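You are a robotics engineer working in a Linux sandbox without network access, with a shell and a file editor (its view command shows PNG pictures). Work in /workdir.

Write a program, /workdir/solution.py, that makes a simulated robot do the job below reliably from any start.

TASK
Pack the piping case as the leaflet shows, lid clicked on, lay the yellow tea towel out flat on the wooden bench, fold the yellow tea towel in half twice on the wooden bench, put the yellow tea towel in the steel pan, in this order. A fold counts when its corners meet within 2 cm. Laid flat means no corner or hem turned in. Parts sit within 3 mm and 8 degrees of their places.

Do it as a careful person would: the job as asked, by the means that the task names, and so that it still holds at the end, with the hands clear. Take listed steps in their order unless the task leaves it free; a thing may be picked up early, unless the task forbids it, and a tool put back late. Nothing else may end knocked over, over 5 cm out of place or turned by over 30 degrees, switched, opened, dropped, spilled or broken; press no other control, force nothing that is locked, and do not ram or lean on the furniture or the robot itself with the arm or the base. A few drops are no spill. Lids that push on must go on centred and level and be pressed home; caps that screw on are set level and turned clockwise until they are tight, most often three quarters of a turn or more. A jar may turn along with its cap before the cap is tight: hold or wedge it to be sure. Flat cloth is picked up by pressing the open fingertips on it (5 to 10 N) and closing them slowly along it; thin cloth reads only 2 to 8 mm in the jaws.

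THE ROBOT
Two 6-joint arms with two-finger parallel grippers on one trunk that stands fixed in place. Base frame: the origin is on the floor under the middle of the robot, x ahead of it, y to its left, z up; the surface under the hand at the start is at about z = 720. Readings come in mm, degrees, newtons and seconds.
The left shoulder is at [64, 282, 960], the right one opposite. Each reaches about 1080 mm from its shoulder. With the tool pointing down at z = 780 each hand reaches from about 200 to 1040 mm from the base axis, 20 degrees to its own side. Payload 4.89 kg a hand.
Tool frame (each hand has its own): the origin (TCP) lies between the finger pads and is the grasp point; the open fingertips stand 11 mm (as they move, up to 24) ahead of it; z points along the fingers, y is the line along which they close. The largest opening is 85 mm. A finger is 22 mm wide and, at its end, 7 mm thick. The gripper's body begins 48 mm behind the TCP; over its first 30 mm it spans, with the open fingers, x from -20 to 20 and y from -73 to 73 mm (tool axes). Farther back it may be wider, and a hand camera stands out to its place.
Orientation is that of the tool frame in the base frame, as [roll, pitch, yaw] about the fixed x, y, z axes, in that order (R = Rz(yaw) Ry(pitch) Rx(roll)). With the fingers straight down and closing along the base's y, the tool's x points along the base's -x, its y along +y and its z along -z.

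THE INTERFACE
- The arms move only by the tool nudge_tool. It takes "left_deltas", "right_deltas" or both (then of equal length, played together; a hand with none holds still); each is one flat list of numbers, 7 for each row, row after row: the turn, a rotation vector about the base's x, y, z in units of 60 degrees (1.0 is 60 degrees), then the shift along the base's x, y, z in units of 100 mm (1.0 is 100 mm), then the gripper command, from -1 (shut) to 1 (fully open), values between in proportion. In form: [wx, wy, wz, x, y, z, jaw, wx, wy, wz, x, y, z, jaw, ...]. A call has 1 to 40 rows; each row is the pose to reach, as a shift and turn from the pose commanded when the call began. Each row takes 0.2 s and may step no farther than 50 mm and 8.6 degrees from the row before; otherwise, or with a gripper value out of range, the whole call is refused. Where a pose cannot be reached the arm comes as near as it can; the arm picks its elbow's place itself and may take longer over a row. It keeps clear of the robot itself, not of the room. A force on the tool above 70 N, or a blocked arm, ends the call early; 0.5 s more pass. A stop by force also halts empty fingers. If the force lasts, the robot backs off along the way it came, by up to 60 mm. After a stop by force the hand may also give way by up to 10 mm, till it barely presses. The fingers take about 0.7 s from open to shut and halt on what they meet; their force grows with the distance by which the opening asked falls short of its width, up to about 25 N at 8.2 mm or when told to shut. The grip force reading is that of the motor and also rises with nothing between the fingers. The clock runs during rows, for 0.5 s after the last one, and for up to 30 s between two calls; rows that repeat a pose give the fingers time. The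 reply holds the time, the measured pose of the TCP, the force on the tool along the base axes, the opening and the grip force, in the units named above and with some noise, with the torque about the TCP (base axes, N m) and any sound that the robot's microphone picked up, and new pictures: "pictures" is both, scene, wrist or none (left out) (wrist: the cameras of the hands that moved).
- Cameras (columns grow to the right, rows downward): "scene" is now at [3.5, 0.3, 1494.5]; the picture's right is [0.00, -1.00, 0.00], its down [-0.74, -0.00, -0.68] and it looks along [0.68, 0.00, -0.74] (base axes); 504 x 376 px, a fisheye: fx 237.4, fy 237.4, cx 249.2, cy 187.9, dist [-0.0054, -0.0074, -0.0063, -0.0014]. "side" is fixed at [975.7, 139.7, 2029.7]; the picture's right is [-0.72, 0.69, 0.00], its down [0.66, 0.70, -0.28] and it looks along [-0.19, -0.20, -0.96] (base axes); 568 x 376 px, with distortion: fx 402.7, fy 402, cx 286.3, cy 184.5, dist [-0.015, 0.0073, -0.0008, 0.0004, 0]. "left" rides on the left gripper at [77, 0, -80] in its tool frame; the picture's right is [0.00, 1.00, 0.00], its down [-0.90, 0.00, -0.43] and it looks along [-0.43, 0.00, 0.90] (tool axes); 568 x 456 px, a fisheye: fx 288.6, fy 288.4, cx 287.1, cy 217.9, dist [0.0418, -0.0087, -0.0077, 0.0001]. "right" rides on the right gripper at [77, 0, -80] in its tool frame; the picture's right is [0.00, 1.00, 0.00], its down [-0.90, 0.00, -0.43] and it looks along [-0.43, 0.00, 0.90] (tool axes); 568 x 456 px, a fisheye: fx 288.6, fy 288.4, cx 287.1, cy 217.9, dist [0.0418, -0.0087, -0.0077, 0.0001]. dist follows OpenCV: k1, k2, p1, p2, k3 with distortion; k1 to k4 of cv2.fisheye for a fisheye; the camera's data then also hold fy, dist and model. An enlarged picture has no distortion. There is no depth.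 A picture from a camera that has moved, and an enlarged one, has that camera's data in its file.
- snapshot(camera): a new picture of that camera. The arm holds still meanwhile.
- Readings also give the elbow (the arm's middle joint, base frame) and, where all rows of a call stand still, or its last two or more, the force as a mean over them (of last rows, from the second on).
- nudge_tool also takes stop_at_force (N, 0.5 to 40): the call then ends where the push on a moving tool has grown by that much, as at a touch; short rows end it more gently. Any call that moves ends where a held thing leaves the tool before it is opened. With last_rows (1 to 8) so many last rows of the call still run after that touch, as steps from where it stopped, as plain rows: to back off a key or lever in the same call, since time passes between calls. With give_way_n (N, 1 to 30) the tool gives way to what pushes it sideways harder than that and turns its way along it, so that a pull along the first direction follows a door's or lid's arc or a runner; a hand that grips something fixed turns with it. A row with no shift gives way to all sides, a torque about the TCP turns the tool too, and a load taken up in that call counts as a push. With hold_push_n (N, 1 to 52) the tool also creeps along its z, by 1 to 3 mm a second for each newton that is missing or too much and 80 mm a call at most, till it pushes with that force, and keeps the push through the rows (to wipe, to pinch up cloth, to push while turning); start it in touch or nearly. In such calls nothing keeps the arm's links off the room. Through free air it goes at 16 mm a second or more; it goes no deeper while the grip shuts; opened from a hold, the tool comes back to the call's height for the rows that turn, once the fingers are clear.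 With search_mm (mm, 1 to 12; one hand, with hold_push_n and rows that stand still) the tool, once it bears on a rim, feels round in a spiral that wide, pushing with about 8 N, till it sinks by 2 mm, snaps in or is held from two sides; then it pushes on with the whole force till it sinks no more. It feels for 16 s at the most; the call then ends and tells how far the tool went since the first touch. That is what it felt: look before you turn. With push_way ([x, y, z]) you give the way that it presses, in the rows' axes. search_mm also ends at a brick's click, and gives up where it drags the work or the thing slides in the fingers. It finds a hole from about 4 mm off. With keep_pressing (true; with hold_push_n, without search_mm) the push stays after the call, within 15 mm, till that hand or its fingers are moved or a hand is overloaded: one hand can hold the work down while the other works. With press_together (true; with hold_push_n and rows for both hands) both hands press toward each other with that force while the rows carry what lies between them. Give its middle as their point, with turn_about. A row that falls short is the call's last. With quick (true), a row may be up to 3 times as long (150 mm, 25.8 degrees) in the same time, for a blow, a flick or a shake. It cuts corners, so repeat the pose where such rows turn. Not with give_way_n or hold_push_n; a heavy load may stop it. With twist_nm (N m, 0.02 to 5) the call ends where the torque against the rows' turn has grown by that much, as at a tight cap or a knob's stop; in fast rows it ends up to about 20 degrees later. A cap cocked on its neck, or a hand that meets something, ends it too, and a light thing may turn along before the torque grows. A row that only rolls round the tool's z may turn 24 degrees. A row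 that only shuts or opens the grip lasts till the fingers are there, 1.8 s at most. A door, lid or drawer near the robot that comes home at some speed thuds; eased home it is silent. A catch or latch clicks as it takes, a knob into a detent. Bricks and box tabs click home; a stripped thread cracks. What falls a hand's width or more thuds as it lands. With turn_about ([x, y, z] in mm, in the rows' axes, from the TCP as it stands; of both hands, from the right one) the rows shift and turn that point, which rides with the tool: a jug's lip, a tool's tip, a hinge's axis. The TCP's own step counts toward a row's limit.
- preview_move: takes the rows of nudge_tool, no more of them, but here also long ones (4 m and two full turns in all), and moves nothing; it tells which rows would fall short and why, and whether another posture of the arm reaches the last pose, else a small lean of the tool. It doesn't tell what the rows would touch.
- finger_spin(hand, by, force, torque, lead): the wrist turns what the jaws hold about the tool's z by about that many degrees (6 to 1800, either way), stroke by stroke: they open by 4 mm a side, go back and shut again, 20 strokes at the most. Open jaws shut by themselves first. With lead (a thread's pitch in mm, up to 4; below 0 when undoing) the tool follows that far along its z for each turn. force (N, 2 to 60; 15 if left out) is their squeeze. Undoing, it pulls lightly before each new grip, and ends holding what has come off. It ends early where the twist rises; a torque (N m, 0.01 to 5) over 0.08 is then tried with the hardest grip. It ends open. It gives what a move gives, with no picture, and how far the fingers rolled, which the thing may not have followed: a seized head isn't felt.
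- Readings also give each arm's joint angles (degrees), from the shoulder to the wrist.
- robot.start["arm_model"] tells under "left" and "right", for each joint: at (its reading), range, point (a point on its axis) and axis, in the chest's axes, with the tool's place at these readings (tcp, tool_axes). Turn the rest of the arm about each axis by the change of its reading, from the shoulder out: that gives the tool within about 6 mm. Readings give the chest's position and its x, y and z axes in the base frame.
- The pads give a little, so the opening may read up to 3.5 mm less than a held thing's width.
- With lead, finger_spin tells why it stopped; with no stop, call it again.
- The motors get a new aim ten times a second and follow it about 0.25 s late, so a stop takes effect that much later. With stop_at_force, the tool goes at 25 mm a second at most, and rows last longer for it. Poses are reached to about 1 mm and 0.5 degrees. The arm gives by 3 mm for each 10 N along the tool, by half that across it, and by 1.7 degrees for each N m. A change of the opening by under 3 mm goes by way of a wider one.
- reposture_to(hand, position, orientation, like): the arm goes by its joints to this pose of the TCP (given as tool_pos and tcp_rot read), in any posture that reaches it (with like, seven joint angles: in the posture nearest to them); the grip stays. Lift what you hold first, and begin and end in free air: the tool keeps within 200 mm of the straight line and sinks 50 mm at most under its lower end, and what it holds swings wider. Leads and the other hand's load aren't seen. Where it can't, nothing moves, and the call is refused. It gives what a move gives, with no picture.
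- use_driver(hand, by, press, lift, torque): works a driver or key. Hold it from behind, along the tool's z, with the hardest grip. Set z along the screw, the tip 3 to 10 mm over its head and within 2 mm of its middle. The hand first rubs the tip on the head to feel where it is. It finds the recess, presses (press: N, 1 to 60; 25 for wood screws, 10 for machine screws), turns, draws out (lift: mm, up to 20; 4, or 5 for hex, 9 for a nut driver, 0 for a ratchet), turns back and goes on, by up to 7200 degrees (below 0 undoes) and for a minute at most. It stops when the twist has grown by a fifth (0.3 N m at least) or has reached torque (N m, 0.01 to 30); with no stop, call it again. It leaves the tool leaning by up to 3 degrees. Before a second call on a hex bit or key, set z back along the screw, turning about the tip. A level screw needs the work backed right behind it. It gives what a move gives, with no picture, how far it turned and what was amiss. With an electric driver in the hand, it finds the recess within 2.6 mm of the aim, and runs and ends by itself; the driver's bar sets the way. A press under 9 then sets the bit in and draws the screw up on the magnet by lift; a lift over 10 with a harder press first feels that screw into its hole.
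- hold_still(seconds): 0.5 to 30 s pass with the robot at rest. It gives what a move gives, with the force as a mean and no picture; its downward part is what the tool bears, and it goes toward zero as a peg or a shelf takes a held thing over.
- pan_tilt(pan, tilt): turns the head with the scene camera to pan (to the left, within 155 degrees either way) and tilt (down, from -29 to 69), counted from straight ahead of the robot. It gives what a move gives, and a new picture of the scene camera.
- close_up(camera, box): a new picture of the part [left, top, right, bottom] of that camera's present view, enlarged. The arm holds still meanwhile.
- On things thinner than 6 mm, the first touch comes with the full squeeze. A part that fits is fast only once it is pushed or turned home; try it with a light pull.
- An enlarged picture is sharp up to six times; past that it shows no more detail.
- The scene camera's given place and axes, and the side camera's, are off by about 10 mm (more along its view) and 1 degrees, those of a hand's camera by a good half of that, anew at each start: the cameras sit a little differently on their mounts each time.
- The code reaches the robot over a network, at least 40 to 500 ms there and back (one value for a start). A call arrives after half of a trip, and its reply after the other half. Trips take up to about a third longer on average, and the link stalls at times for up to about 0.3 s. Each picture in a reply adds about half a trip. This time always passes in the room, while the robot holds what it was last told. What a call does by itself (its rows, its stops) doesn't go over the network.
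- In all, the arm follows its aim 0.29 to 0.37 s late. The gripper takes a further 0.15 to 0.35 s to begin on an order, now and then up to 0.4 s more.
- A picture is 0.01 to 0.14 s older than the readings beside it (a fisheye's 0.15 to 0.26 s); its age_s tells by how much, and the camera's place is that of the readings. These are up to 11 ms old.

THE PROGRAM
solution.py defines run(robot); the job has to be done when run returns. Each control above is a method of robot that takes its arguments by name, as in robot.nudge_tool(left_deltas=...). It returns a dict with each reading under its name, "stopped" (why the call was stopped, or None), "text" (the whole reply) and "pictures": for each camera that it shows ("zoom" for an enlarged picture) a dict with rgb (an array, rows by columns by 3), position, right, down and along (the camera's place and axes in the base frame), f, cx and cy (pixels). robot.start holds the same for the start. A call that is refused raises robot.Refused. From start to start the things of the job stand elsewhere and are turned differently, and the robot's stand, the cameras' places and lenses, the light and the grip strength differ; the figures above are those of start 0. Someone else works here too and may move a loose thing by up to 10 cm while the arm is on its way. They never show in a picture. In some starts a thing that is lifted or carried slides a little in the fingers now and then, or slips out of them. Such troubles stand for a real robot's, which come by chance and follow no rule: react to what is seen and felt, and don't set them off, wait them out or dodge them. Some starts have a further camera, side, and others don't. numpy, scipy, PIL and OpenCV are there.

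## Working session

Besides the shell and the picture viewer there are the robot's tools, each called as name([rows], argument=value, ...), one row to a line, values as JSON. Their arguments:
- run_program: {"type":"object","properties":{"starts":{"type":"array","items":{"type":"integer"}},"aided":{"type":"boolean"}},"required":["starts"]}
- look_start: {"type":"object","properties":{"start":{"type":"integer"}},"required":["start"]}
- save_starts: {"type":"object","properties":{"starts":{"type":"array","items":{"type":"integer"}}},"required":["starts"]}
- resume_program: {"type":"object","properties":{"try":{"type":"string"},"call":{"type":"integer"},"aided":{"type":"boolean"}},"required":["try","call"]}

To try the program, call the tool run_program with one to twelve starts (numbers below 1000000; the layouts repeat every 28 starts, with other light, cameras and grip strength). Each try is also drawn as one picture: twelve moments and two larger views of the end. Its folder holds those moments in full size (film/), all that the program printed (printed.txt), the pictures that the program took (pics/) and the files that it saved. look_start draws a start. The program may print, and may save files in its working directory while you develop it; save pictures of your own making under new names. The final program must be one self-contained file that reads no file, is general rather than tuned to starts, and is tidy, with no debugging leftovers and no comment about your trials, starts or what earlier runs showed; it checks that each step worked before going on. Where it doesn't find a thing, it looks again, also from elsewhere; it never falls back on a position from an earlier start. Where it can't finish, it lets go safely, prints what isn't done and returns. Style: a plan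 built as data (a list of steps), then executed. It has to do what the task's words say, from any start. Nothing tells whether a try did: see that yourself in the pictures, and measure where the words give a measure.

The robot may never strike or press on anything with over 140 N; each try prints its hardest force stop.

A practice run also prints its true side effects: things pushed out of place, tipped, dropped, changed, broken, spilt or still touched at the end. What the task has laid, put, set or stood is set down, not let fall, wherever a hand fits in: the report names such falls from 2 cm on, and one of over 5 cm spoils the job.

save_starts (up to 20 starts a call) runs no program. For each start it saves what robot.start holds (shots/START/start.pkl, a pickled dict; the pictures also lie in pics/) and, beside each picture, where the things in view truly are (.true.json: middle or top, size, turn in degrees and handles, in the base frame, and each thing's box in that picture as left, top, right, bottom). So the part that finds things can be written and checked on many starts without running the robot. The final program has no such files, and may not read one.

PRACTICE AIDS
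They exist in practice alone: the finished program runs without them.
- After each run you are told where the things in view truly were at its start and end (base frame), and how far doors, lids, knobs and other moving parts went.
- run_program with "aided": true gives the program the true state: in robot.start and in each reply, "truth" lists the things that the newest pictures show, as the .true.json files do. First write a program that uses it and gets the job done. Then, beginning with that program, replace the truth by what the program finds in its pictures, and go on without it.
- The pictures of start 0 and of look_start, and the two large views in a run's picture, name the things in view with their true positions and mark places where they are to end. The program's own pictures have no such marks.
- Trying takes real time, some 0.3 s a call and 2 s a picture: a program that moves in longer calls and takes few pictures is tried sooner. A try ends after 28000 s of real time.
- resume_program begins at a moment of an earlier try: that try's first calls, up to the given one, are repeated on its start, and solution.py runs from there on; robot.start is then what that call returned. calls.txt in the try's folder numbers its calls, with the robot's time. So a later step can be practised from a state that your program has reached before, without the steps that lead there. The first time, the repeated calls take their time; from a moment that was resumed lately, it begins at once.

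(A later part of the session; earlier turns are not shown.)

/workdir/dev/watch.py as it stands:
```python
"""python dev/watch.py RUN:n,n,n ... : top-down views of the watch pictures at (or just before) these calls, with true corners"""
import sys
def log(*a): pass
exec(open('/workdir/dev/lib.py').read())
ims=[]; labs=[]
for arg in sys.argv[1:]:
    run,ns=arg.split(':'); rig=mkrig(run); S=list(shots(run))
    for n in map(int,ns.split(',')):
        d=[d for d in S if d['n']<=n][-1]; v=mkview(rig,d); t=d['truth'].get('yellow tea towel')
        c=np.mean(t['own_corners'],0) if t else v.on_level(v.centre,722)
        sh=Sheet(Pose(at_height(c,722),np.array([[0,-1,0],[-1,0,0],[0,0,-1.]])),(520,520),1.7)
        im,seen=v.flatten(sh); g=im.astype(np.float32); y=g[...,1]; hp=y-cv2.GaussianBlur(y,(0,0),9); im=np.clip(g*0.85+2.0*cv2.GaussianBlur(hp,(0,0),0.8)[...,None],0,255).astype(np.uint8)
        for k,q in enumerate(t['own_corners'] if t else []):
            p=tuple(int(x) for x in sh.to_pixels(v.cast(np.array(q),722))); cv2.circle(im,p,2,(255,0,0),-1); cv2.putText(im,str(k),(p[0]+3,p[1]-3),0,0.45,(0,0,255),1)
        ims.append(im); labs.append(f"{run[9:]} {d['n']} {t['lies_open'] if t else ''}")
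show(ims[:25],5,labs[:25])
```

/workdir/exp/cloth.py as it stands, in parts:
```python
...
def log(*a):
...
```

View /workdir/view/a.png

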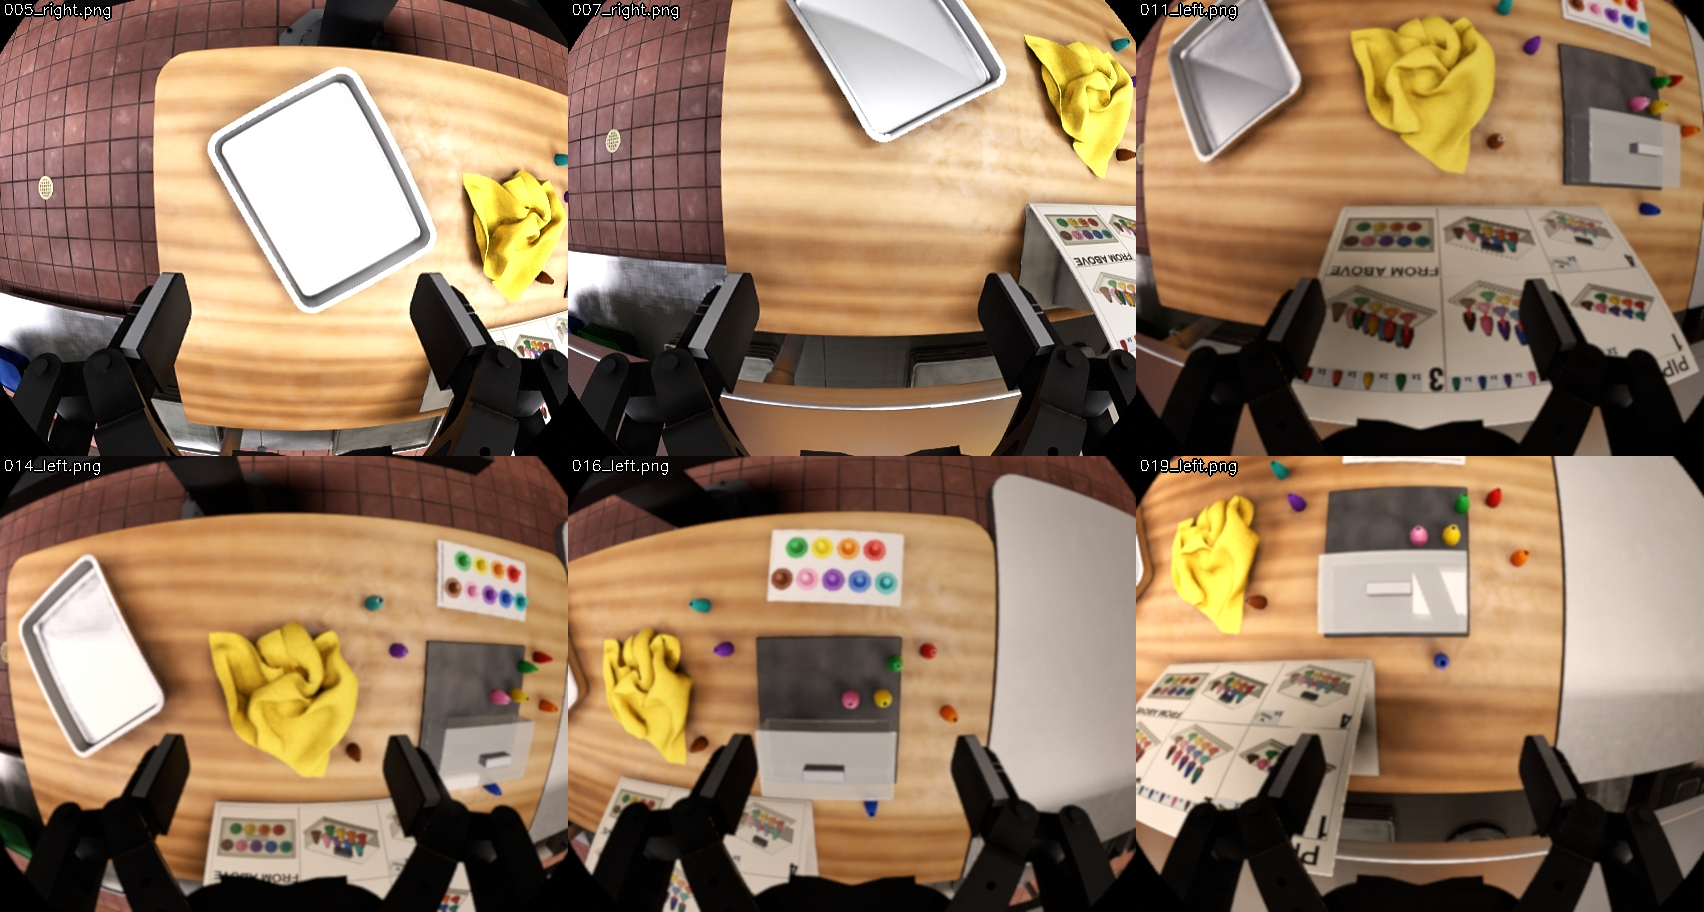

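```bash
cd /workdir; python dev/watch.py 030_start158:316,350,383,415,448,480,515,547,580 030_start161:244,274,308,385,419,472,502,551,581,630
```

```text
(no output)
```

View /workdir/view/a.png

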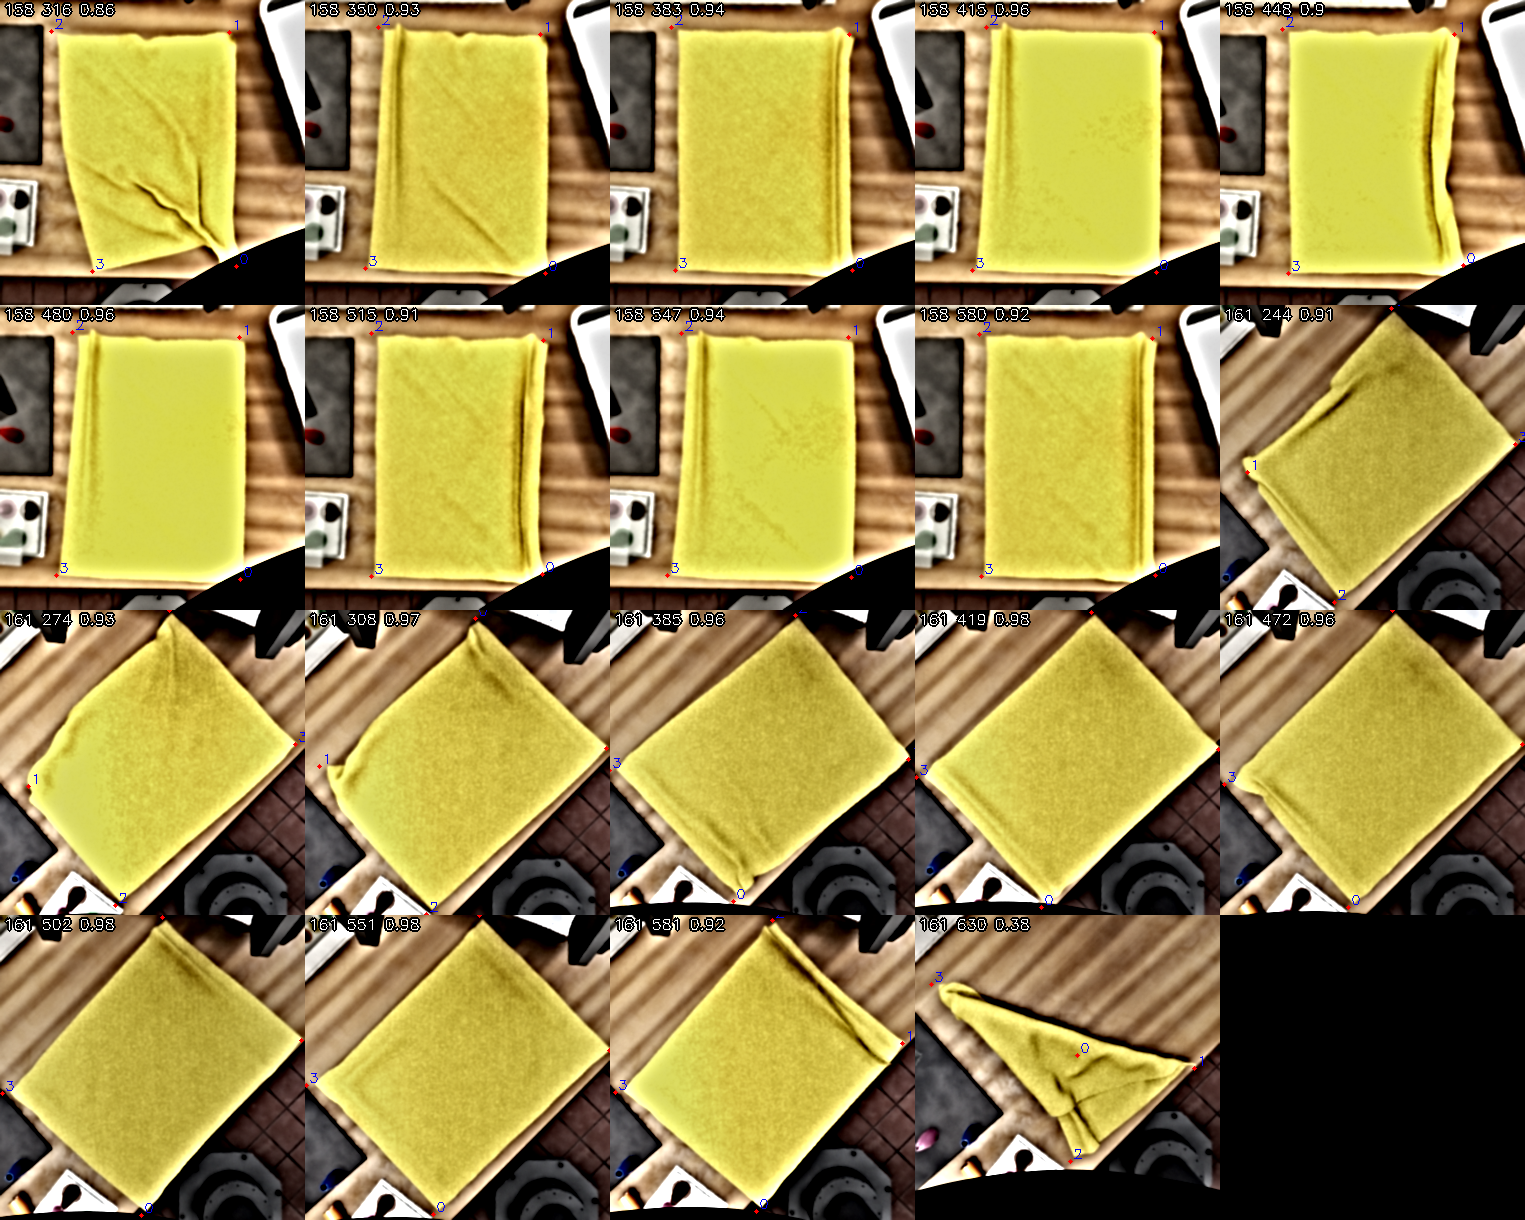

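```bash
cd /workdir; cat > dev/hems.py <<'E'
"""python dev/hems.py RUN: result of each hem lay"""
import sys,re,glob,numpy as np
rows=[]
for f in sorted(glob.glob(f'/workdir/runs/{sys.argv[1]}_start*/log.txt')):
    L=open(f).read().split('\n'); s=f.split('start')[1].split('/')[0]; cur=None; vary=''; stage=''
    for i,l in enumerate(L):
        if l.startswith('====='): stage=l
        if l.startswith('VARY'): vary=l[5:]
        if l.startswith('SCHEME'):
            e=re.search(r'\} (\[.*?\]) (\S+) (edge)? (\S+) (\d+)',l); cur=dict(s=s,vary=vary,edge=bool(e[3]),h=float(e[4]),span=int(e[5]),n=l.split('} [')[0].count('(['),sm=[],tl=re.findall(r'(\d+), (\d+)\]',l.split(e[0])[1]))
        if cur is None or 'flat' not in stage: continue
        if l.startswith('  SMOOTH'): cur['sm'].append(l.split()[2])
        if l.startswith('TRUTH laid'): cur['tips']=np.array(eval(L[i+1].split('tips')[1]),float); cur['C0']=np.array(eval(re.search(r'corners (\[\[.*?\]\])',l)[1]),float); cur['o0']=l.split()[3]
        if l.startswith('TRUTH watch') and 'tips' in cur and cur['h']==7:
            C=np.array(eval(re.search(r'corners (\[\[.*?\]\])',l)[1]),float); t=cur['tips']; C0=cur['C0']
            a=t[0]-t[1]; a[2]=0; a/=np.linalg.norm(a); x=np.array([a[1],-a[0],0]); x*=np.sign(x@(t.mean(0)-C.mean(0)))
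            depth=311 if cur['span']>330 else 410; out=[]
            o=np.argsort(C@x); lead=o[2:][np.argsort(-C[o[2:]]@a)]; trail=o[:2][np.argsort(-C[o[:2]]@a)]
            rows.append((cur['n'],cur['vary'],cur['edge'],depth,s,'open',cur['o0'],l.split()[3],'short',np.round(depth-(C[lead]-C[trail])@x).astype(int).tolist(),'tips-trail short',np.round(depth-38-(t-C0[trail])@x).astype(int).tolist(),'flap',np.round((C0[lead]-t)@x).astype(int).tolist(),'moved',np.round((C[lead]-C0[lead])@x).astype(int).tolist(),np.round((C[trail]-C0[trail])@x).astype(int).tolist(),'z',(t[:,2]-720).astype(int).tolist(),*cur['sm'],[q[0] for q in cur['tl']])); cur=None
for r in sorted(rows,key=lambda r:r[:5]): print(*r)
E
python dev/hems.py 030 | sed "s/, /,/g; s/'//g; s/tips-trail //"
```

```text
1 b14 h35 False 410 153 open 0.64 0.7 short [361,109] short [297,118] flap [-57,35] moved [22,47] [-9,35] z [5,2] 32 36 [35,35]
1 b14 h35 False 410 158 open 0.76 0.86 short [164,113] short [196,128] flap [47,17] moved [21,36] [-2,0] z [9,5] 36 19 [23,35]
1 b14 h35 False 410 161 open 0.83 0.91 short [40,1] short [12,22] flap [11,16] moved [-1,43] [-1,0] z [11,5] 36 32 [35,35]
1 b14 h35 False 410 165 open 0.82 0.92 short [125,125] short [121,132] flap [15,19] moved [29,46] [10,20] z [4,5] 36 32 [23,35]
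1 b14 h55 False 410 139 open 0.8 0.89 short [-3,51] short [21,68] flap [15,27] moved [48,35] [2,7] z [5,10] 32 36 [43,31]
1 b14 h55 False 410 154 open 0.89 0.99 short [6,-3] short [42,14] flap [30,33] moved [44,26] [1,4] z [4,5] 32 36 [31,31]
1 b4 h35 False 311 138 open 0.79 0.88 short [3,19] short [34,14] flap [-11,7] moved [89,38] [9,13] z [17,4] 32 36 [23,37]
1 b4 h35 False 311 140 open 0.86 0.98 short [-6,-3] short [22,13] flap [18,27] moved [50,30] [2,3] z [4,5] 32 36 [11,35]
1 b4 h35 False 311 147 open 0.85 0.96 short [24,1] short [21,13] flap [17,14] moved [19,37] [1,2] z [22,11] 36 [13,37]
1 b4 h35 False 410 154 open 0.79 0.86 short [-4,55] short [15,53] flap [15,26] moved [45,12] [3,2] z [4,5] 32 36 [35,35]
1 b4 h35 False 410 161 open 0.87 0.96 short [-1,26] short [1,35] flap [23,16] moved [20,32] [4,1] z [11,6] 36 19 [35,35]
1 b4 h35 False 410 161 open 0.9 0.96 short [-1,3] short [10,13] flap [30,17] moved [22,35] [3,4] z [11,5] 36 19 [35,35]
1 b4 h35 False 410 165 open 0.85 0.97 short [101,109] short [117,137] flap [33,18] moved [27,52] [6,4] z [4,4] 36 32 [23,35]
1 b4 h55 False 311 144 open 0.81 0.91 short [20,26] short [27,39] flap [19,22] moved [27,32] [1,3] z [11,4] 32 36 [5,43]
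1 b4 h55 False 410 138 open 0.39 0.15 short [256,384] short [197,214] flap [28,-21] moved [-165,-234] [-116,-124] z [16,23] 36 [36,43]
1 b4 h55 False 410 139 open 0.53 0.58 short [173,3] short [160,22] flap [5,34] moved [27,29] [8,6] z [10,11] 32 36 [31,36]
1 b4 h55 False 410 139 open 0.79 0.89 short [7,47] short [17,66] flap [16,25] moved [42,55] [10,22] z [11,10] 32 36 [43,36]
1 b4 h55 False 410 153 open 0.74 0.79 short [194,105] short [236,124] flap [58,20] moved [32,34] [9,-4] z [10,11] 36 [31,31]
1 b4 h55 False 410 158 open 0.36 0.39 short [142,287] short [163,304] flap [19,30] moved [41,28] [1,2] z [11,5] 32 36 [19,19]
1 b4 h55 False 410 161 open 0.88 0.98 short [-1,0] short [12,13] flap [28,15] moved [22,37] [-1,0] z [11,4] 36 19 [31,31]
2 b14 h35 False 311 153 open 0.86 1.0 short [-2,-1] short [33,32] flap [20,20] moved [51,51] [-2,0] z [5,3] 32 32 [35,35]
2 b14 h35 False 311 158 open 0.82 0.93 short [4,37] short [35,44] flap [21,24] moved [47,21] [-1,0] z [5,17] 32 19 [23,37]
2 b14 h35 False 311 158 open 0.81 0.9 short [12,22] short [42,34] flap [17,21] moved [52,29] [1,0] z [12,11] 32 32 [35,30]
2 b14 h35 False 311 158 open 0.83 0.91 short [19,21] short [33,35] flap [17,19] moved [35,33] [0,0] z [10,11] 32 32 [35,30]
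2 b14 h35 False 311 158 open 0.84 0.92 short [14,20] short [34,34] flap [20,19] moved [38,32] [0,-1] z [11,10] 32 32 [35,30]
2 b14 h35 False 410 144 open 0.89 0.99 short [0,6] short [28,30] flap [16,23] moved [50,39] [-1,0] z [4,5] 32 32 [23,23]
2 b14 h35 False 410 144 open 0.42 0.48 short [399,402] short [237,218] flap [-123,-145] moved [10,35] [11,36] z [5,5] 32 32 [23,23]
2 b14 h35 False 410 144 open 0.91 1.0 short [-3,-5] short [26,20] flap [17,16] moved [49,48] [-1,1] z [4,3] 32 32 [23,23]
2 b14 h35 False 410 144 open 0.44 0.49 short [407,407] short [223,223] flap [-148,-149] moved [4,5] [1,1] z [6,6] 32 32 [23,23]
2 b14 h35 False 410 161 open 0.85 0.97 short [44,-6] short [69,18] flap [2,18] moved [61,47] [1,3] z [4,5] 32 32 [35,35]
2 b14 h35 False 410 161 open 0.88 0.98 short [0,6] short [26,39] flap [16,13] moved [50,57] [2,0] z [4,6] 32 32 [35,35]
2 b14 h35 False 410 161 open 0.87 0.92 short [14,31] short [20,48] flap [18,16] moved [33,43] [6,4] z [6,5] 32 32 [35,35]
2 b14 h35 False 410 165 open 0.9 0.99 short [-4,-2] short [19,23] flap [14,18] moved [47,45] [0,0] z [5,5] 32 32 [35,35]
2 b14 h35 True 410 144 open 0.91 0.98 short [28,-8] short [20,18] flap [12,17] moved [20,46] [2,-1] z [11,5] 0 32 [35,35]
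2 b14 h35 True 410 154 open 0.92 1.0 short [2,-5] short [22,17] flap [16,18] moved [47,44] [5,2] z [4,5] 32 32 [35,35]
2 b14 h55 False 311 154 open 0.85 1.0 short [-3,1] short [34,35] flap [19,20] moved [55,52] [-1,0] z [8,4] 32 32 [28,31]
2 b14 h55 False 311 158 open 0.84 0.94 short [-2,29] short [33,38] flap [21,22] moved [51,25] [-1,0] z [4,14] 32 32 [31,46]
2 b14 h55 False 410 161 open 0.84 0.93 short [29,-1] short [54,22] flap [12,18] moved [56,44] [5,1] z [4,4] 32 32 [31,31]
2 b14 h55 True 410 144 open 0.92 0.99 short [28,-4] short [21,23] flap [15,18] moved [16,47] [0,0] z [10,4] 0 32 [31,31]
2 b4 h35 False 311 158 open 0.85 0.94 short [8,13] short [24,25] flap [17,17] moved [40,32] [3,-1] z [11,11] 32 32 [35,30]
2 b4 h35 False 311 158 open 0.87 0.96 short [-3,28] short [25,36] flap [21,22] moved [49,24] [4,0] z [4,15] 32 32 [23,37]
2 b4 h35 False 311 158 open 0.86 0.96 short [-4,28] short [26,31] flap [20,22] moved [51,19] [3,0] z [4,14] 32 19 [23,42]
2 b4 h35 False 410 161 open 0.89 0.98 short [4,6] short [14,36] flap [18,16] moved [30,52] [0,0] z [6,5] 19 32 [35,35]
2 b4 h35 False 410 165 open 0.88 0.97 short [-2,26] short [17,53] flap [17,8] moved [40,58] [0,0] z [4,5] 32 32 [35,35]
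2 b4 h35 True 311 153 open 0.89 1.0 short [-3,5] short [22,20] flap [20,15] moved [51,43] [8,5] z [5,10] 32 32 [35,35]
2 b4 h35 True 410 165 open 0.93 1.0 short [-1,-3] short [13,15] flap [18,16] moved [42,45] [8,5] z [3,4] 32 32 [35,35]
2 b4 h55 False 311 144 open 0.8 0.91 short [0,61] short [32,83] flap [19,21] moved [52,39] [1,0] z [3,10] 32 19 [19,36]
2 b4 h55 False 311 144 open 0.78 0.86 short [18,59] short [35,73] flap [17,20] moved [38,32] [0,0] z [11,6] 32 32 [43,36]
2 b4 h55 False 311 147 open 0.89 1.0 short [-3,-3] short [24,23] flap [20,19] moved [50,49] [5,3] z [5,4] 32 32 [31,31]
2 b4 h55 True 311 139 open 0.91 1.0 short [-4,-4] short [20,23] flap [20,20] moved [49,47] [7,2] z [4,3] 32 32 [31,31]
2 b4 h55 True 410 142 open 0.91 1.0 short [6,-2] short [33,18] flap [19,18] moved [47,40] [1,0] z [19,4] 19 32 [43,31]
2 b4 h55 True 410 142 open 0.92 0.99 short [14,-4] short [14,12] flap [16,17] moved [27,41] [5,5] z [18,4] 19 32 [43,31]
2 b4 h55 True 410 153 open 0.9 0.99 short [7,7] short [18,31] flap [16,19] moved [35,42] [2,0] z [4,5] 19 32 [31,31]
```

```bash
cd /workdir; for a in 139:338 153:571 154:244 154:536 140:178; do s=${a%:*}; n=${a#*:}; awk -v n=$n '/^===== fold the towel in half$/{buf=""} {buf=buf"\n"$0} $1=="#"n{print buf; exit}' runs/030_start$s/log.txt | grep -E 'SCHEME|TRUTH|tips|PINCH|nudge.* l[0-9]+ .* r[0-9]+ ' | cut -c1-260; awk -v n=$n '/^TRUTH watch/{t=$0} /^===== fold the towel in half$/{b=t} $1=="#"n{print "BEFORE",b; f=1} f&&/^TRUTH watch/{print "AFTER",$0; exit}' runs/030_start$s/log.txt | cut -c1-200; echo; done; grep -h -B8 '^===== fold the towel in half$' runs/030_start{139,153,154}/log.txt | grep snaps | cut -d' ' -f1 | tr '\n' ' '
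```

```text
SCHEME 130 {'left': ([344, -401, 721], 180), 'right': ([614, -399, 721], 0)} [ 197. -104.] 90  6.0 270 {'l': [0, 24, 36, 48, 48, 50, 50, 50, 38, 38, 42], 'r': [0, 0, 12, 24, 36, 50, 50, 50, 50, 50, 50]}
  PINCH left 0 2.3 33.8 0 7.0
  PINCH right 0 2.5 33.9 0 7.0
#329 t782 r1612 nudge  l19 [337.8, -503.7, 960.6] F[-0.06, -0.25, 0.2] w2.3 g34.2 r19 [606.7, -509.9, 963.2] F[0.11, 0.02, -0.05] w2.5 g34.0 
#330 t787 r1624 nudge  l18 [333.8, -285.4, 756.9] F[0.7, -0.2, -0.2] w2.3 g34.1 r18 [605.3, -281.4, 754.6] F[-0.6, -0.5, -0.9] w2.5 g33.9 
TRUTH laid open 0.5 top 752.0 corners [[317, -483, 722], [326, -489, 721], [643, -467, 721], [632, -488, 721]] d01,32,03,12,02,13 [11, 24, 315, 318, 326, 306]
  tips [[337, -301, 739], [605, -299, 739]]
#333 t789 r1630 nudge  l4 [333.7, -285.5, 756.9] F[0.02, 0.21, -0.02] w22.3 g0.0 r4 [605.3, -281.5, 754.7] F[-0.19, 0.25, -0.01] w22.5 g0.2 
#334 t791 r1632 nudge  l4 [331.5, -262.3, 774.7] F[-0.1, 0.7, -0.5] w22.3 g0.0 r4 [604.8, -260.1, 773.5] F[-0.3, -0.1, 0.3] w22.5 g0.1 
#335 t792 r1634 nudge  l5 [330.8, -261.6, 839.0] F[-0.9, 0.2, 0.2] w22.3 g0.1 r5 [604.8, -260.0, 840.0] F[0.0, -0.4, 0.1] w22.5 g0.2 
BEFORE TRUTH watch open 1.0 top 729.0 corners [[326, -605, 721], [327, -195, 721], [642, -199, 721], [641, -612, 721]] d01,32,03,12,02,13 [410, 413, 315, 315, 514, 522]
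AFTER TRUTH watch open 0.52 top 738.0 corners [[317, -483, 722], [326, -489, 721], [643, -468, 721], [632, -488, 722]] d01,32,03,12,02,13 [11, 23, 315, 318, 326, 306]

SCHEME 79 {'right': ([698, -297, 721], -90), 'left': ([697, -22, 721], -270)} [285.  -0.] -165  6.0 275 {'l': [0, 0, 0, 12, 24, 50, 50, 50, 50, 50, 50], 'r': [0, 0, 0, 12, 24, 50, 50, 50, 50, 50, 50]}
  PINCH right 0 2.5 26.0 0 7.0
  PINCH left 0 2.4 26.2 0 7.0
#562 t1462 r3083 nudge  l17 [745.4, -6.1, 958.4] F[0.15, 0.19, -0.27] w2.4 g26.4 r17 [813.6, -271.0, 961.9] F[0.26, 0.08, 0.01] w2.5 g26.6 
#563 t1466 r3095 nudge  l19 [524.6, -63.4, 754.8] F[-0.4, -0.3, 0.7] w2.4 g25.9 r19 [591.0, -326.4, 755.9] F[-0.2, -0.6, 0.0] w2.5 g26.2 
TRUTH laid open 0.54 top 750.0 corners [[713, 24, 721], [720, -4, 721], [779, -315, 725], [802, -275, 731]] d01,32,03,12,02,13 [29, 47, 312, 317, 345, 283]
  tips [[542, -58, 739], [608, -321, 740]]
#566 t1470 r3102 nudge  l4 [524.6, -63.3, 754.8] F[-0.04, 0.03, -0.06] w22.0 g0.1 r4 [591.0, -326.4, 756.0] F[0.01, -0.03, 0.24] w21.9 g0.1 
#567 t1471 r3104 nudge  l4 [501.1, -69.3, 773.8] F[0.0, 0.3, 0.2] w22.0 g0.1 r4 [568.8, -332.5, 772.3] F[-0.2, -0.4, 1.0] w21.9 g0.1 
#568 t1473 r3105 nudge  l5 [501.2, -70.0, 840.2] F[0.5, 0.4, 0.5] w22.0 g0.1 r5 [567.9, -333.3, 839.5] F[-0.4, -0.4, 0.5] w21.9 g0.0 
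BEFORE TRUTH watch open 0.99 top 732.0 corners [[898, 9, 721], [495, -5, 721], [501, -319, 721], [904, -298, 731]] d01,32,03,12,02,13 [403, 404, 307, 314, 515, 503]
AFTER TRUTH watch open 0.54 top 738.0 corners [[713, 24, 721], [720, -4, 721], [779, -315, 725], [802, -275, 731]] d01,32,03,12,02,13 [29, 47, 312, 317, 345, 283]

SCHEME 94 {'left': ([744, 146, 721], 89), 'right': ([737, -126, 721], 269)} [230.  40.] -180  6.0 272 {'l': [0, 0, 0, 12, 24, 50, 50, 50, 50, 50, 50], 'r': [0, 0, 0, 12, 24, 50, 50, 50, 50, 50, 50]}
  PINCH left 0 2.4 21.4 0 7.0
  PINCH right 0 2.4 20.7 0 7.0
#235 t578 r1205 nudge  l15 [776.8, 133.6, 966.7] F[0.28, -0.02, -0.16] w2.4 g20.6 r15 [774.0, -135.3, 964.5] F[0.47, -0.12, -0.2] w2.4 g20.6 
#236 t583 r1216 nudge  l19 [542.7, 138.4, 753.5] F[-0.3, 0.1, 0.0] w2.4 g21.2 r19 [538.7, -132.2, 753.9] F[0.7, -0.2, 0.8] w2.4 g20.9 
TRUTH laid open 0.52 top 749.0 corners [[749, 162, 721], [731, 138, 721], [744, -159, 721], [747, -156, 726]] d01,32,03,12,02,13 [30, 7, 318, 297, 321, 294]
  tips [[561, 137, 738], [557, -132, 738]]
#239 t586 r1224 nudge  l4 [542.8, 138.4, 753.6] F[-0.08, 0.11, -0.15] w21.8 g0.1 r4 [538.6, -132.1, 753.9] F[0.12, -0.02, -0.02] w22.3 g0.1 
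#240 t588 r1227 nudge  l4 [520.5, 136.0, 773.3] F[0.1, 0.2, -1.1] w21.8 g0.1 r4 [519.9, -132.6, 774.6] F[-0.5, -0.1, 0.1] w22.2 g0.0 
#241 t589 r1228 nudge  l5 [520.6, 134.9, 839.8] F[0.9, 0.0, 0.4] w21.8 g0.0 r5 [518.8, -131.6, 840.1] F[-0.9, -0.5, -0.3] w22.2 g0.0 
BEFORE TRUTH watch open 1.0 top 733.0 corners [[951, 165, 721], [543, 164, 733], [533, -145, 725], [948, -149, 721]] d01,32,03,12,02,13 [408, 415, 314, 309, 520, 512]
AFTER TRUTH watch open 0.53 top 729.0 corners [[749, 162, 721], [731, 138, 721], [744, -159, 721], [748, -156, 726]] d01,32,03,12,02,13 [30, 7, 318, 297, 321, 295]

SCHEME 80 {'left': ([751, 147, 721], 89), 'right': ([747, -123, 721], 269)} [246.  32.] -180  6.0 270 {'l': [0, 0, 0, 12, 24, 50, 50, 50, 50, 50, 50], 'r': [0, 0, 0, 12, 24, 50, 50, 50, 50, 50, 50]}
  PINCH left 0 2.4 21.0 0 7.0
  PINCH right 0 3.3 17.5 0 7.0
#527 t1346 r2785 nudge  l15 [792.6, 125.5, 966.5] F[0.38, -0.22, -0.09] w2.4 g21.2 r15 [790.2, -142.1, 962.1] F[0.42, -0.04, -0.05] w2.5 g15.6 
#528 t1351 r2798 nudge  l19 [558.9, 127.5, 753.9] F[0.7, 0.7, 0.0] w2.4 g20.6 r19 [555.8, -140.5, 754.9] F[-0.4, -0.5, -0.9] w2.5 g15.6 
TRUTH laid open 0.48 top 752.0 corners [[758, -170, 726], [726, -169, 721], [762, 143, 721], [765, 146, 725]] d01,32,03,12,02,13 [32, 6, 316, 314, 313, 317]
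  tips [[577, 127, 738], [574, -140, 739]]
#531 t1354 r2806 nudge  l4 [558.9, 127.5, 754.0] F[0.16, 0.04, 0.02] w22.2 g0.2 r4 [555.9, -140.5, 755.0] F[0.1, -0.14, -0.03] w21.3 g0.1 
#532 t1356 r2808 nudge  l4 [536.8, 129.2, 773.6] F[-0.6, -0.4, 0.7] w22.2 g0.1 r4 [533.4, -139.5, 772.6] F[-0.2, 0.6, 0.0] w21.3 g0.0 
#533 t1357 r2809 nudge  l5 [535.4, 129.4, 839.9] F[0.1, 0.9, -0.1] w22.2 g0.1 r5 [533.9, -138.8, 841.7] F[-0.5, 0.4, 0.0] w21.3 g0.0 
BEFORE TRUTH watch open 1.0 top 730.0 corners [[953, -143, 730], [542, -137, 721], [545, 173, 721], [955, 171, 722]] d01,32,03,12,02,13 [411, 410, 314, 310, 516, 515]
AFTER TRUTH watch open 0.49 top 745.0 corners [[759, -170, 727], [727, -169, 721], [762, 143, 721], [766, 146, 724]] d01,32,03,12,02,13 [33, 6, 316, 314, 313, 317]

SCHEME 81 {'right': ([708, -219, 721], -89), 'left': ([703, 47, 721], -269)} [286.  24.] -180  6.0 265 {'l': [0, 0, 0, 12, 24, 50, 50, 50, 50, 50, 50], 'r': [0, 0, 0, 12, 24, 50, 50, 50, 50, 50, 50]}
  PINCH right 0 2.4 28.2 0 7.0
  PINCH left 0 2.5 23.7 0 7.0
#169 t417 r915 nudge  l16 [783.9, 55.9, 961.3] F[0.59, -0.21, -0.05] w2.5 g23.3 r16 [782.0, -208.1, 964.2] F[0.38, -0.09, -0.02] w2.4 g27.5 
#170 t422 r927 nudge  l19 [550.8, 56.7, 755.4] F[0.3, 0.3, -1.3] w2.5 g23.5 r19 [549.6, -206.6, 756.3] F[0.3, 0.0, 0.2] w2.4 g28.2 
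TRUTH laid open 0.5 top 751.0 corners [[759, 82, 729], [759, 86, 721], [755, -232, 721], [755, -232, 723]] d01,32,03,12,02,13 [9, 2, 314, 318, 314, 318]
  tips [[569, 56, 739], [567, -206, 740]]
#173 t425 r935 nudge  l4 [550.9, 56.7, 755.5] F[-0.06, -0.1, 0.01] w22.0 g0.0 r4 [549.7, -206.6, 756.5] F[0.18, 0.04, -0.05] w22.1 g0.1 
#174 t427 r938 nudge  l4 [529.6, 56.7, 772.9] F[-0.1, -0.3, -0.1] w22.0 g0.1 r4 [528.0, -206.0, 772.4] F[1.4, 0.2, -0.1] w22.1 g0.1 
#175 t428 r939 nudge  l5 [529.8, 57.5, 839.7] F[-0.4, 0.6, 1.1] w22.0 g0.2 r5 [527.1, -206.3, 839.2] F[-0.6, -0.5, -0.6] w22.1 g0.0 
BEFORE TRUTH watch open 0.98 top 733.0 corners [[908, 70, 727], [489, 64, 723], [511, -253, 721], [908, -244, 721]] d01,32,03,12,02,13 [419, 397, 314, 318, 512, 520]
AFTER TRUTH watch open 0.51 top 729.0 corners [[760, 82, 728], [759, 86, 721], [755, -232, 721], [755, -232, 723]] d01,32,03,12,02,13 [8, 2, 314, 318, 314, 318]

#310 #312 #237 #550 #217 #219 #511 #513 
```

```bash
cd /workdir; python dev/watch.py 030_start139:310,338 030_start153:550,571 030_start154:217,244,511,536 030_start153:237,258 030_start165:372 030_start147:378 030_start144:305,478 030_start140:178
```

```text
(no output)
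```

View /workdir/view/a.png

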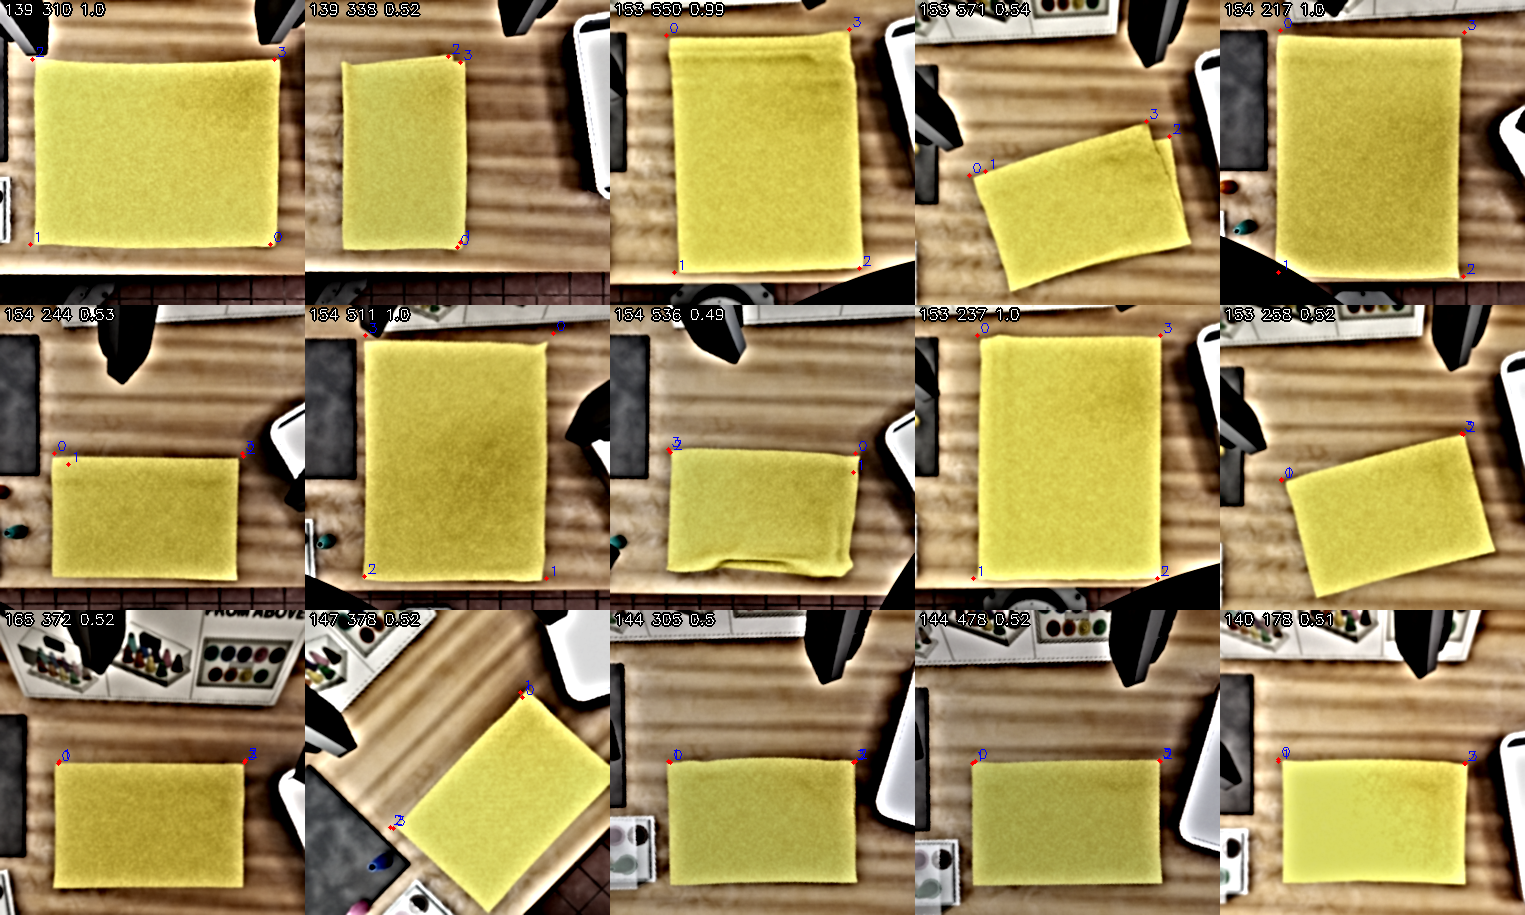

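```bash
cd /workdir; cat src/f_outline.py | sed -n 1,148p; cat /tmp/leaf.txt | awk '{print $1,$7,$8,$9,$10,$11,$12}' | cut -c1-48 | sed 's/left.*//; s/lef$//; s/ le$//' | awk '{printf "%s | ", $0; if (NR%4==0) print ""}'
```

```text
# ---------------------------------------------------------------- the outline of cloth

def yellow_cloth(view):
    red, green, blue = cv2.split(view.rgb.astype(np.float32))
    return ramp((2 * green - red - blue) / (green + 25), 0.16, 0.32) * ramp(abs(view.hue - 52), 26, 20)


def shading(view):
    return np.log(view.rgb.mean(2).astype(np.float32) + 10)


def creases(view):
    return np.hypot(*np.gradient(cv2.GaussianBlur(shading(view), (0, 0), 1.0)))


def largest_part(mask):
    count, labels, stats, _ = cv2.connectedComponentsWithStats(mask.astype(np.uint8))
    return labels == 1 + np.argmax(stats[1:, cv2.CC_STAT_AREA]) if count > 1 else np.zeros(mask.shape, bool)


def fitted_line(points):
    """A point on the line that fits these points best, and its direction from the first toward the last."""
    vx, vy, x, y = cv2.fitLine(points[:, :2].astype(np.float32), cv2.DIST_HUBER, 1.0, 0.01, 0.001)[:, 0]
    way = np.array([vx, vy, 0.0])
    return np.array([x, y, points[0, 2]]), way * (1 if way @ (points[-1] - points[0]) >= 0 else -1)


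def crossing(first, second):
    (a, u), (b, v) = first, second
    return a + u * np.cross(b - a, v)[2] / (np.cross(u, v)[2] or 1e-9)


class Region:
    """A part of the bench's level: each pixel of the sheet holds its signed distance from the part's outline."""

    def __init__(self, sheet, mask):
        mask = mask.astype(np.uint8)
        self.sheet = sheet
        self.gaps = (cv2.distanceTransform(1 - mask, cv2.DIST_L2, 5) - cv2.distanceTransform(mask, cv2.DIST_L2, 5)) * sheet.scale

    def plan_distance(self, points):
        pixels = self.sheet.to_pixels(points)
        inside = np.clip(np.round(pixels), 0, np.array(self.gaps.shape[::-1]) - 1).astype(int)
        return self.gaps[inside[..., 1], inside[..., 0]] + np.linalg.norm(pixels - inside, axis=-1) * self.sheet.scale


@dataclass
class Corner:
    """A point that sticks out of an outline toward `yaw`; its flaw is under 1 for a smooth right angle with straight sides."""

    point: np.ndarray
    yaw: float
    flaw: float


class Cloth(Region):
    """Cloth on the bench. Its outline runs counterclockwise in even steps; it is `sure` where it is seen from both sides."""

    STEP = 2.0

    def __init__(self, sheet, mask, seen, views):
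        super().__init__(sheet, mask)
        self.views = views
        contour = max(cv2.findContours(mask.astype(np.uint8), cv2.RETR_EXTERNAL, cv2.CHAIN_APPROX_NONE)[0], key=len)[:, 0]
        points = ndimage.gaussian_filter1d(sheet.to_base(contour), 1.0, axis=0, mode="wrap")
        points = points[::1 if np.cross(points, np.roll(points, -1, 0))[:, 2].sum() > 0 else -1]
        marks = np.cumsum(np.linalg.norm(points - np.roll(points, 1, 0), axis=1))
        points = np.column_stack([np.interp(np.arange(0, marks[-1], self.STEP), marks, axis, period=marks[-1]) for axis in points.T])
        outward = np.cross(np.roll(points, -2, 0) - np.roll(points, 2, 0), UP)
        self.outline = points + outward / np.maximum(np.linalg.norm(outward, axis=1, keepdims=True), 1e-9) * sheet.scale / 2
        self.sure = Region(sheet, ~np.pad(seen[1:-1, 1:-1], 1)).plan_distance(self.outline) > 3 * sheet.scale
        self.area = mask.sum() * sheet.scale ** 2
        self.middle = sheet.to_base(np.argwhere(mask).mean(0)[::-1])

    @staticmethod
    def find(views, sheet):
        values, seen = merged(views, sheet, yellow_cloth)
        mask = ndimage.binary_fill_holes(cv2.morphologyEx((values > 0.5).astype(np.uint8), cv2.MORPH_CLOSE, np.ones((3, 3))))
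        mask = largest_part(cv2.morphologyEx(mask.astype(np.uint8), cv2.MORPH_OPEN, np.ones((3, 3))))
        return Cloth(sheet, mask, seen, views) if mask.sum() * sheet.scale ** 2 > 2000 else None

    def distance(self, points):
        aside, above = self.plan_distance(points), points[..., 2] - self.sheet.frame.p[2]
        return np.maximum(np.maximum(aside, 0.9 * aside + 0.4 * (above - 10)), above - 70)

    def corners(self):
        back, ahead = self.outline - np.roll(self.outline, 14, 0), np.roll(self.outline, -14, 0) - self.outline
        turning = np.degrees(np.arctan2(np.cross(back, ahead)[:, 2], np.sum(back * ahead, 1)))
        found = []
        for k in np.flatnonzero((turning > 40) & (turning == ndimage.maximum_filter1d(turning, 29, mode="wrap"))):
            near = (k + np.arange(-25, 26)) % len(self.outline)
            sides = self.outline[near[:22]], self.outline[near[-22:]]
            lines = [fitted_line(side) for side in sides]
            angle = wrap(bearing(lines[1][1]) - bearing(lines[0][1]))
            bent = max(np.abs(np.cross(way, side - point)[:, 2]).max() for side, (point, way) in zip(sides, lines))
            blunt = np.linalg.norm(self.outline[near] - crossing(*lines), axis=1).min()
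            flaw, yaw = np.linalg.norm([(angle - 90) / 18, bent / 4.5, blunt / 9]), bearing(lines[0][1] - lines[1][1])
            point = crossing(*lines) if flaw < 1.2 else self.outline[k]
            if self.sure[near[15:-15]].all():
                found.append(Corner(point, yaw, math.hypot(flaw, max(self.roughness(point - heading(yaw) * 45) - 1, 0))))
        return found

    def bluntness(self, corner, yaw):
        """How much cloth there is just behind the tip of a corner that points toward `yaw`: 1 for a sharp right angle."""
        sheet = Sheet.around(corner, (100, 100), 0.7, yaw)
        depths = np.sort(sheet.points()[largest_part(merged(self.views, sheet, yellow_cloth)[0] > 0.5)] @ -heading(yaw))
        return np.sum(depths < depths[12] + 12) * sheet.scale ** 2 / 209 if len(depths) > 12 else np.inf

    def roughness(self, point, radius=36.0):
        """How creased the cloth is round a point: about 1 where it lies smooth."""
        sheet = Sheet.around(point, (2 * radius,) * 2, 2.0)
        values, seen = merged(self.views, sheet, creases)
        inside = seen & (self.plan_distance(sheet.points()) < -6) & (np.linalg.norm(sheet.points() - point, axis=-1) < radius)
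        return values[inside].mean() / 0.0055 if inside.any() else 4.0

    def edge_on_top(self, corner):
        """How plainly one of a corner's edges runs on over other cloth, as that of an upper layer does."""
        strengths = [0.0]
        for view, side, skew in itertools.product(self.views[-1:], (-135, 135), np.arange(-6, 6.1, 1.5)):
            frame = level_frame(corner.point, corner.yaw + side + skew)
            points = frame.to_base(np.dstack([*np.meshgrid(np.arange(-9, 9.1, 0.5), np.arange(30, 230, 1.0))[::-1], np.zeros((200, 37))]))
            rows = np.flatnonzero(((self.plan_distance(points) < -3) & view.sees(points)).all(1))[:45]
            if len(rows) > 20:
                profile = np.median(np.diff(view.sample(shading(view), view.project(points[rows])), axis=1), 0)
                strengths.append(np.abs(ndimage.gaussian_filter1d(profile, 1.0) - ndimage.gaussian_filter1d(profile, 5.0))[5:-5].max())
        return max(strengths)

    def quadrangle(self):
        """The corners, counterclockwise, of the four straight sides that fit the outline best."""
        corners = np.array([at_height(xy, self.middle[2]) for xy in cv2.boxPoints(cv2.minAreaRect(self.outline[:, :2].astype(np.float32)))])
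        corners = corners[np.argsort([bearing(corner - corners.mean(0)) for corner in corners])]
        lines = []
        for a, b in zip(corners, np.roll(corners, -1, 0)):
            along, inward = level_frame(a, bearing(b - a)).to_local(self.outline)[:, :2].T
            side = (abs(along / dist(a, b) - 0.5) < 0.42) & (inward < 35)
            lines.append(fitted_line(self.outline[side][np.argsort(along[side])]) if side.sum() > 5 else (a, unit(b - a)))
        return np.array([crossing(lines[k - 1], lines[k]) for k in range(4)])

    def shift_to(self, newer, around, radius):
        """How far the outline round a point has moved in a newer sight of it; None if it is no longer like itself."""
        points = newer.outline[newer.sure & (np.linalg.norm(newer.outline - around, axis=1) < radius)][::2]
        if len(points) < 12:
            return None
        shifts = np.dstack([*np.meshgrid(*[np.arange(-36.0, 37.0, 2.0)] * 2), np.zeros((37, 37))]).reshape(-1, 3)
        misses = np.minimum(np.abs(self.plan_distance(points - shifts[:, None])), 12)
        best = np.argmin(misses.mean(1) + 0.04 * np.linalg.norm(shifts, axis=1))
        log('  shift',shifts[best],round(misses[best].mean(),1),round(np.mean(misses[best] < 7),2),len(points))
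        return shifts[best] if np.mean(misses[best] < 7) > 0.4 else None
030_start138 0.6 [-4. 5.] 0.5  | 030_start139 0.64 [ 0. -4.] -0.4  | 030_start140 0.55 [ 0. -5.] -0.5  | 030_start142 0.65 [5. 6.] -0.3  | 
030_start144 0.64 [-0. 2.] -0.1  | 030_start147 0.79 [ 5. -0.] -1.4  | 030_start149 0.63 [ 4. -1.] -1.0  | 030_start153 0.63 [1. 0.] -1.3  | 
030_start154 0.66 [-2. -4.] -0.5  | 030_start158 0.54 [ 1. -4.] -1.8  | 030_start161 0.72 [4. 0.] 0.7  | 030_start165 0.66 [-4. 2.] 0.1  | 
026_start112 0.59 [3. 0.] -0.9  | 026_start113 0.66 [2. 1.] 0.0  | 026_start115 0.69 [ 4. -0.] -0.0  | 026_start117 0.62 [12. -3.] -1.1  | 
026_start118 0.52 [ 1. -8.] -0.0  | 026_start121 0.58 [-5. -1.] -0.6  | 026_start122 0.71 [0. 4.] 0.0  | 026_start124 0.65 [ 9. -1.] -0.5  | 
026_start125 0.71 [-2. 5.] 0.6  | 026_start128 0.59 [7. 5.] 0.9  | 026_start131 0.63 [-4. 3.] 0.1  | 026_start136 0.62 [-5. 5.] 1.0  | 
025_start100 0.53 [-6. 3.] 0.7  | 025_start84 0.53 [2. 1.] -0.7  | 025_start85 0.62 [ 4. -2.] 0.9  | 025_start87 0.62 [6. 4.] 0.5  | 
025_start88 0.68 [9. 4.] -0.6  | 025_start89 0.67 [ 4. -4.] -0.5  | 025_start90 0.54 [1. 1.] 0.4  | 025_start92 0.64 [-4. 4.] 0.7  | 
025_start93 0.61 [ -1. -20.] -0.3  | 025_start94 0.71 [8. 1.] 0.0  | 025_start96 0.67 [-1. 1.] 0.2  | 025_start98 0.61 [3. 6.] -0.8  | 
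024_start56 0.61 [ 7. -2.] -0.7  | 024_start57 0.65 [-5. -2.] -0.5  | 024_start59 0.62 [ 7. 10.] 0.7  | 024_start60 0.71 [1. 5.] -0.3  | 
024_start61 0.66 [2. 7.] 0.1  | 024_start62 0.74 [-4. 9.] 0.1  | 024_start64 0.62 [ 3. -6.] -0.2  | 024_start65 0.65 [-4. -7.] 0.8  | 
024_start66 0.65 [6. 3.] -0.4  | 024_start68 0.67 [ 0. -2.] -0.5  | 024_start69 0.65 [-6. 6.] -0.2  | 024_start71 0.66 [-1. 7.] 0.0  | 
023_start28 0.58 [-3. 0.] -1.7  | 023_start29 0.62 [ 1. -2.] 2.6  | 023_start31 0.64 [-6. 4.] 0.7  | 023_start39 0.7 [0. 4.] 0.6  | 
023_start41 0.69 [-2. 6.] -1.2  | 023_start43 0.65 [-6. 4.] 0.2  | 023_start45 0.63 [ 4. -6.] 0.9  | 023_start47 0.66 [-1. -4.] -0.9  | 
023_start48 0.54 [ 5. -10.] -0.4  | 023_start53 0.67 [ 3. -6.] 0.3  | 
```

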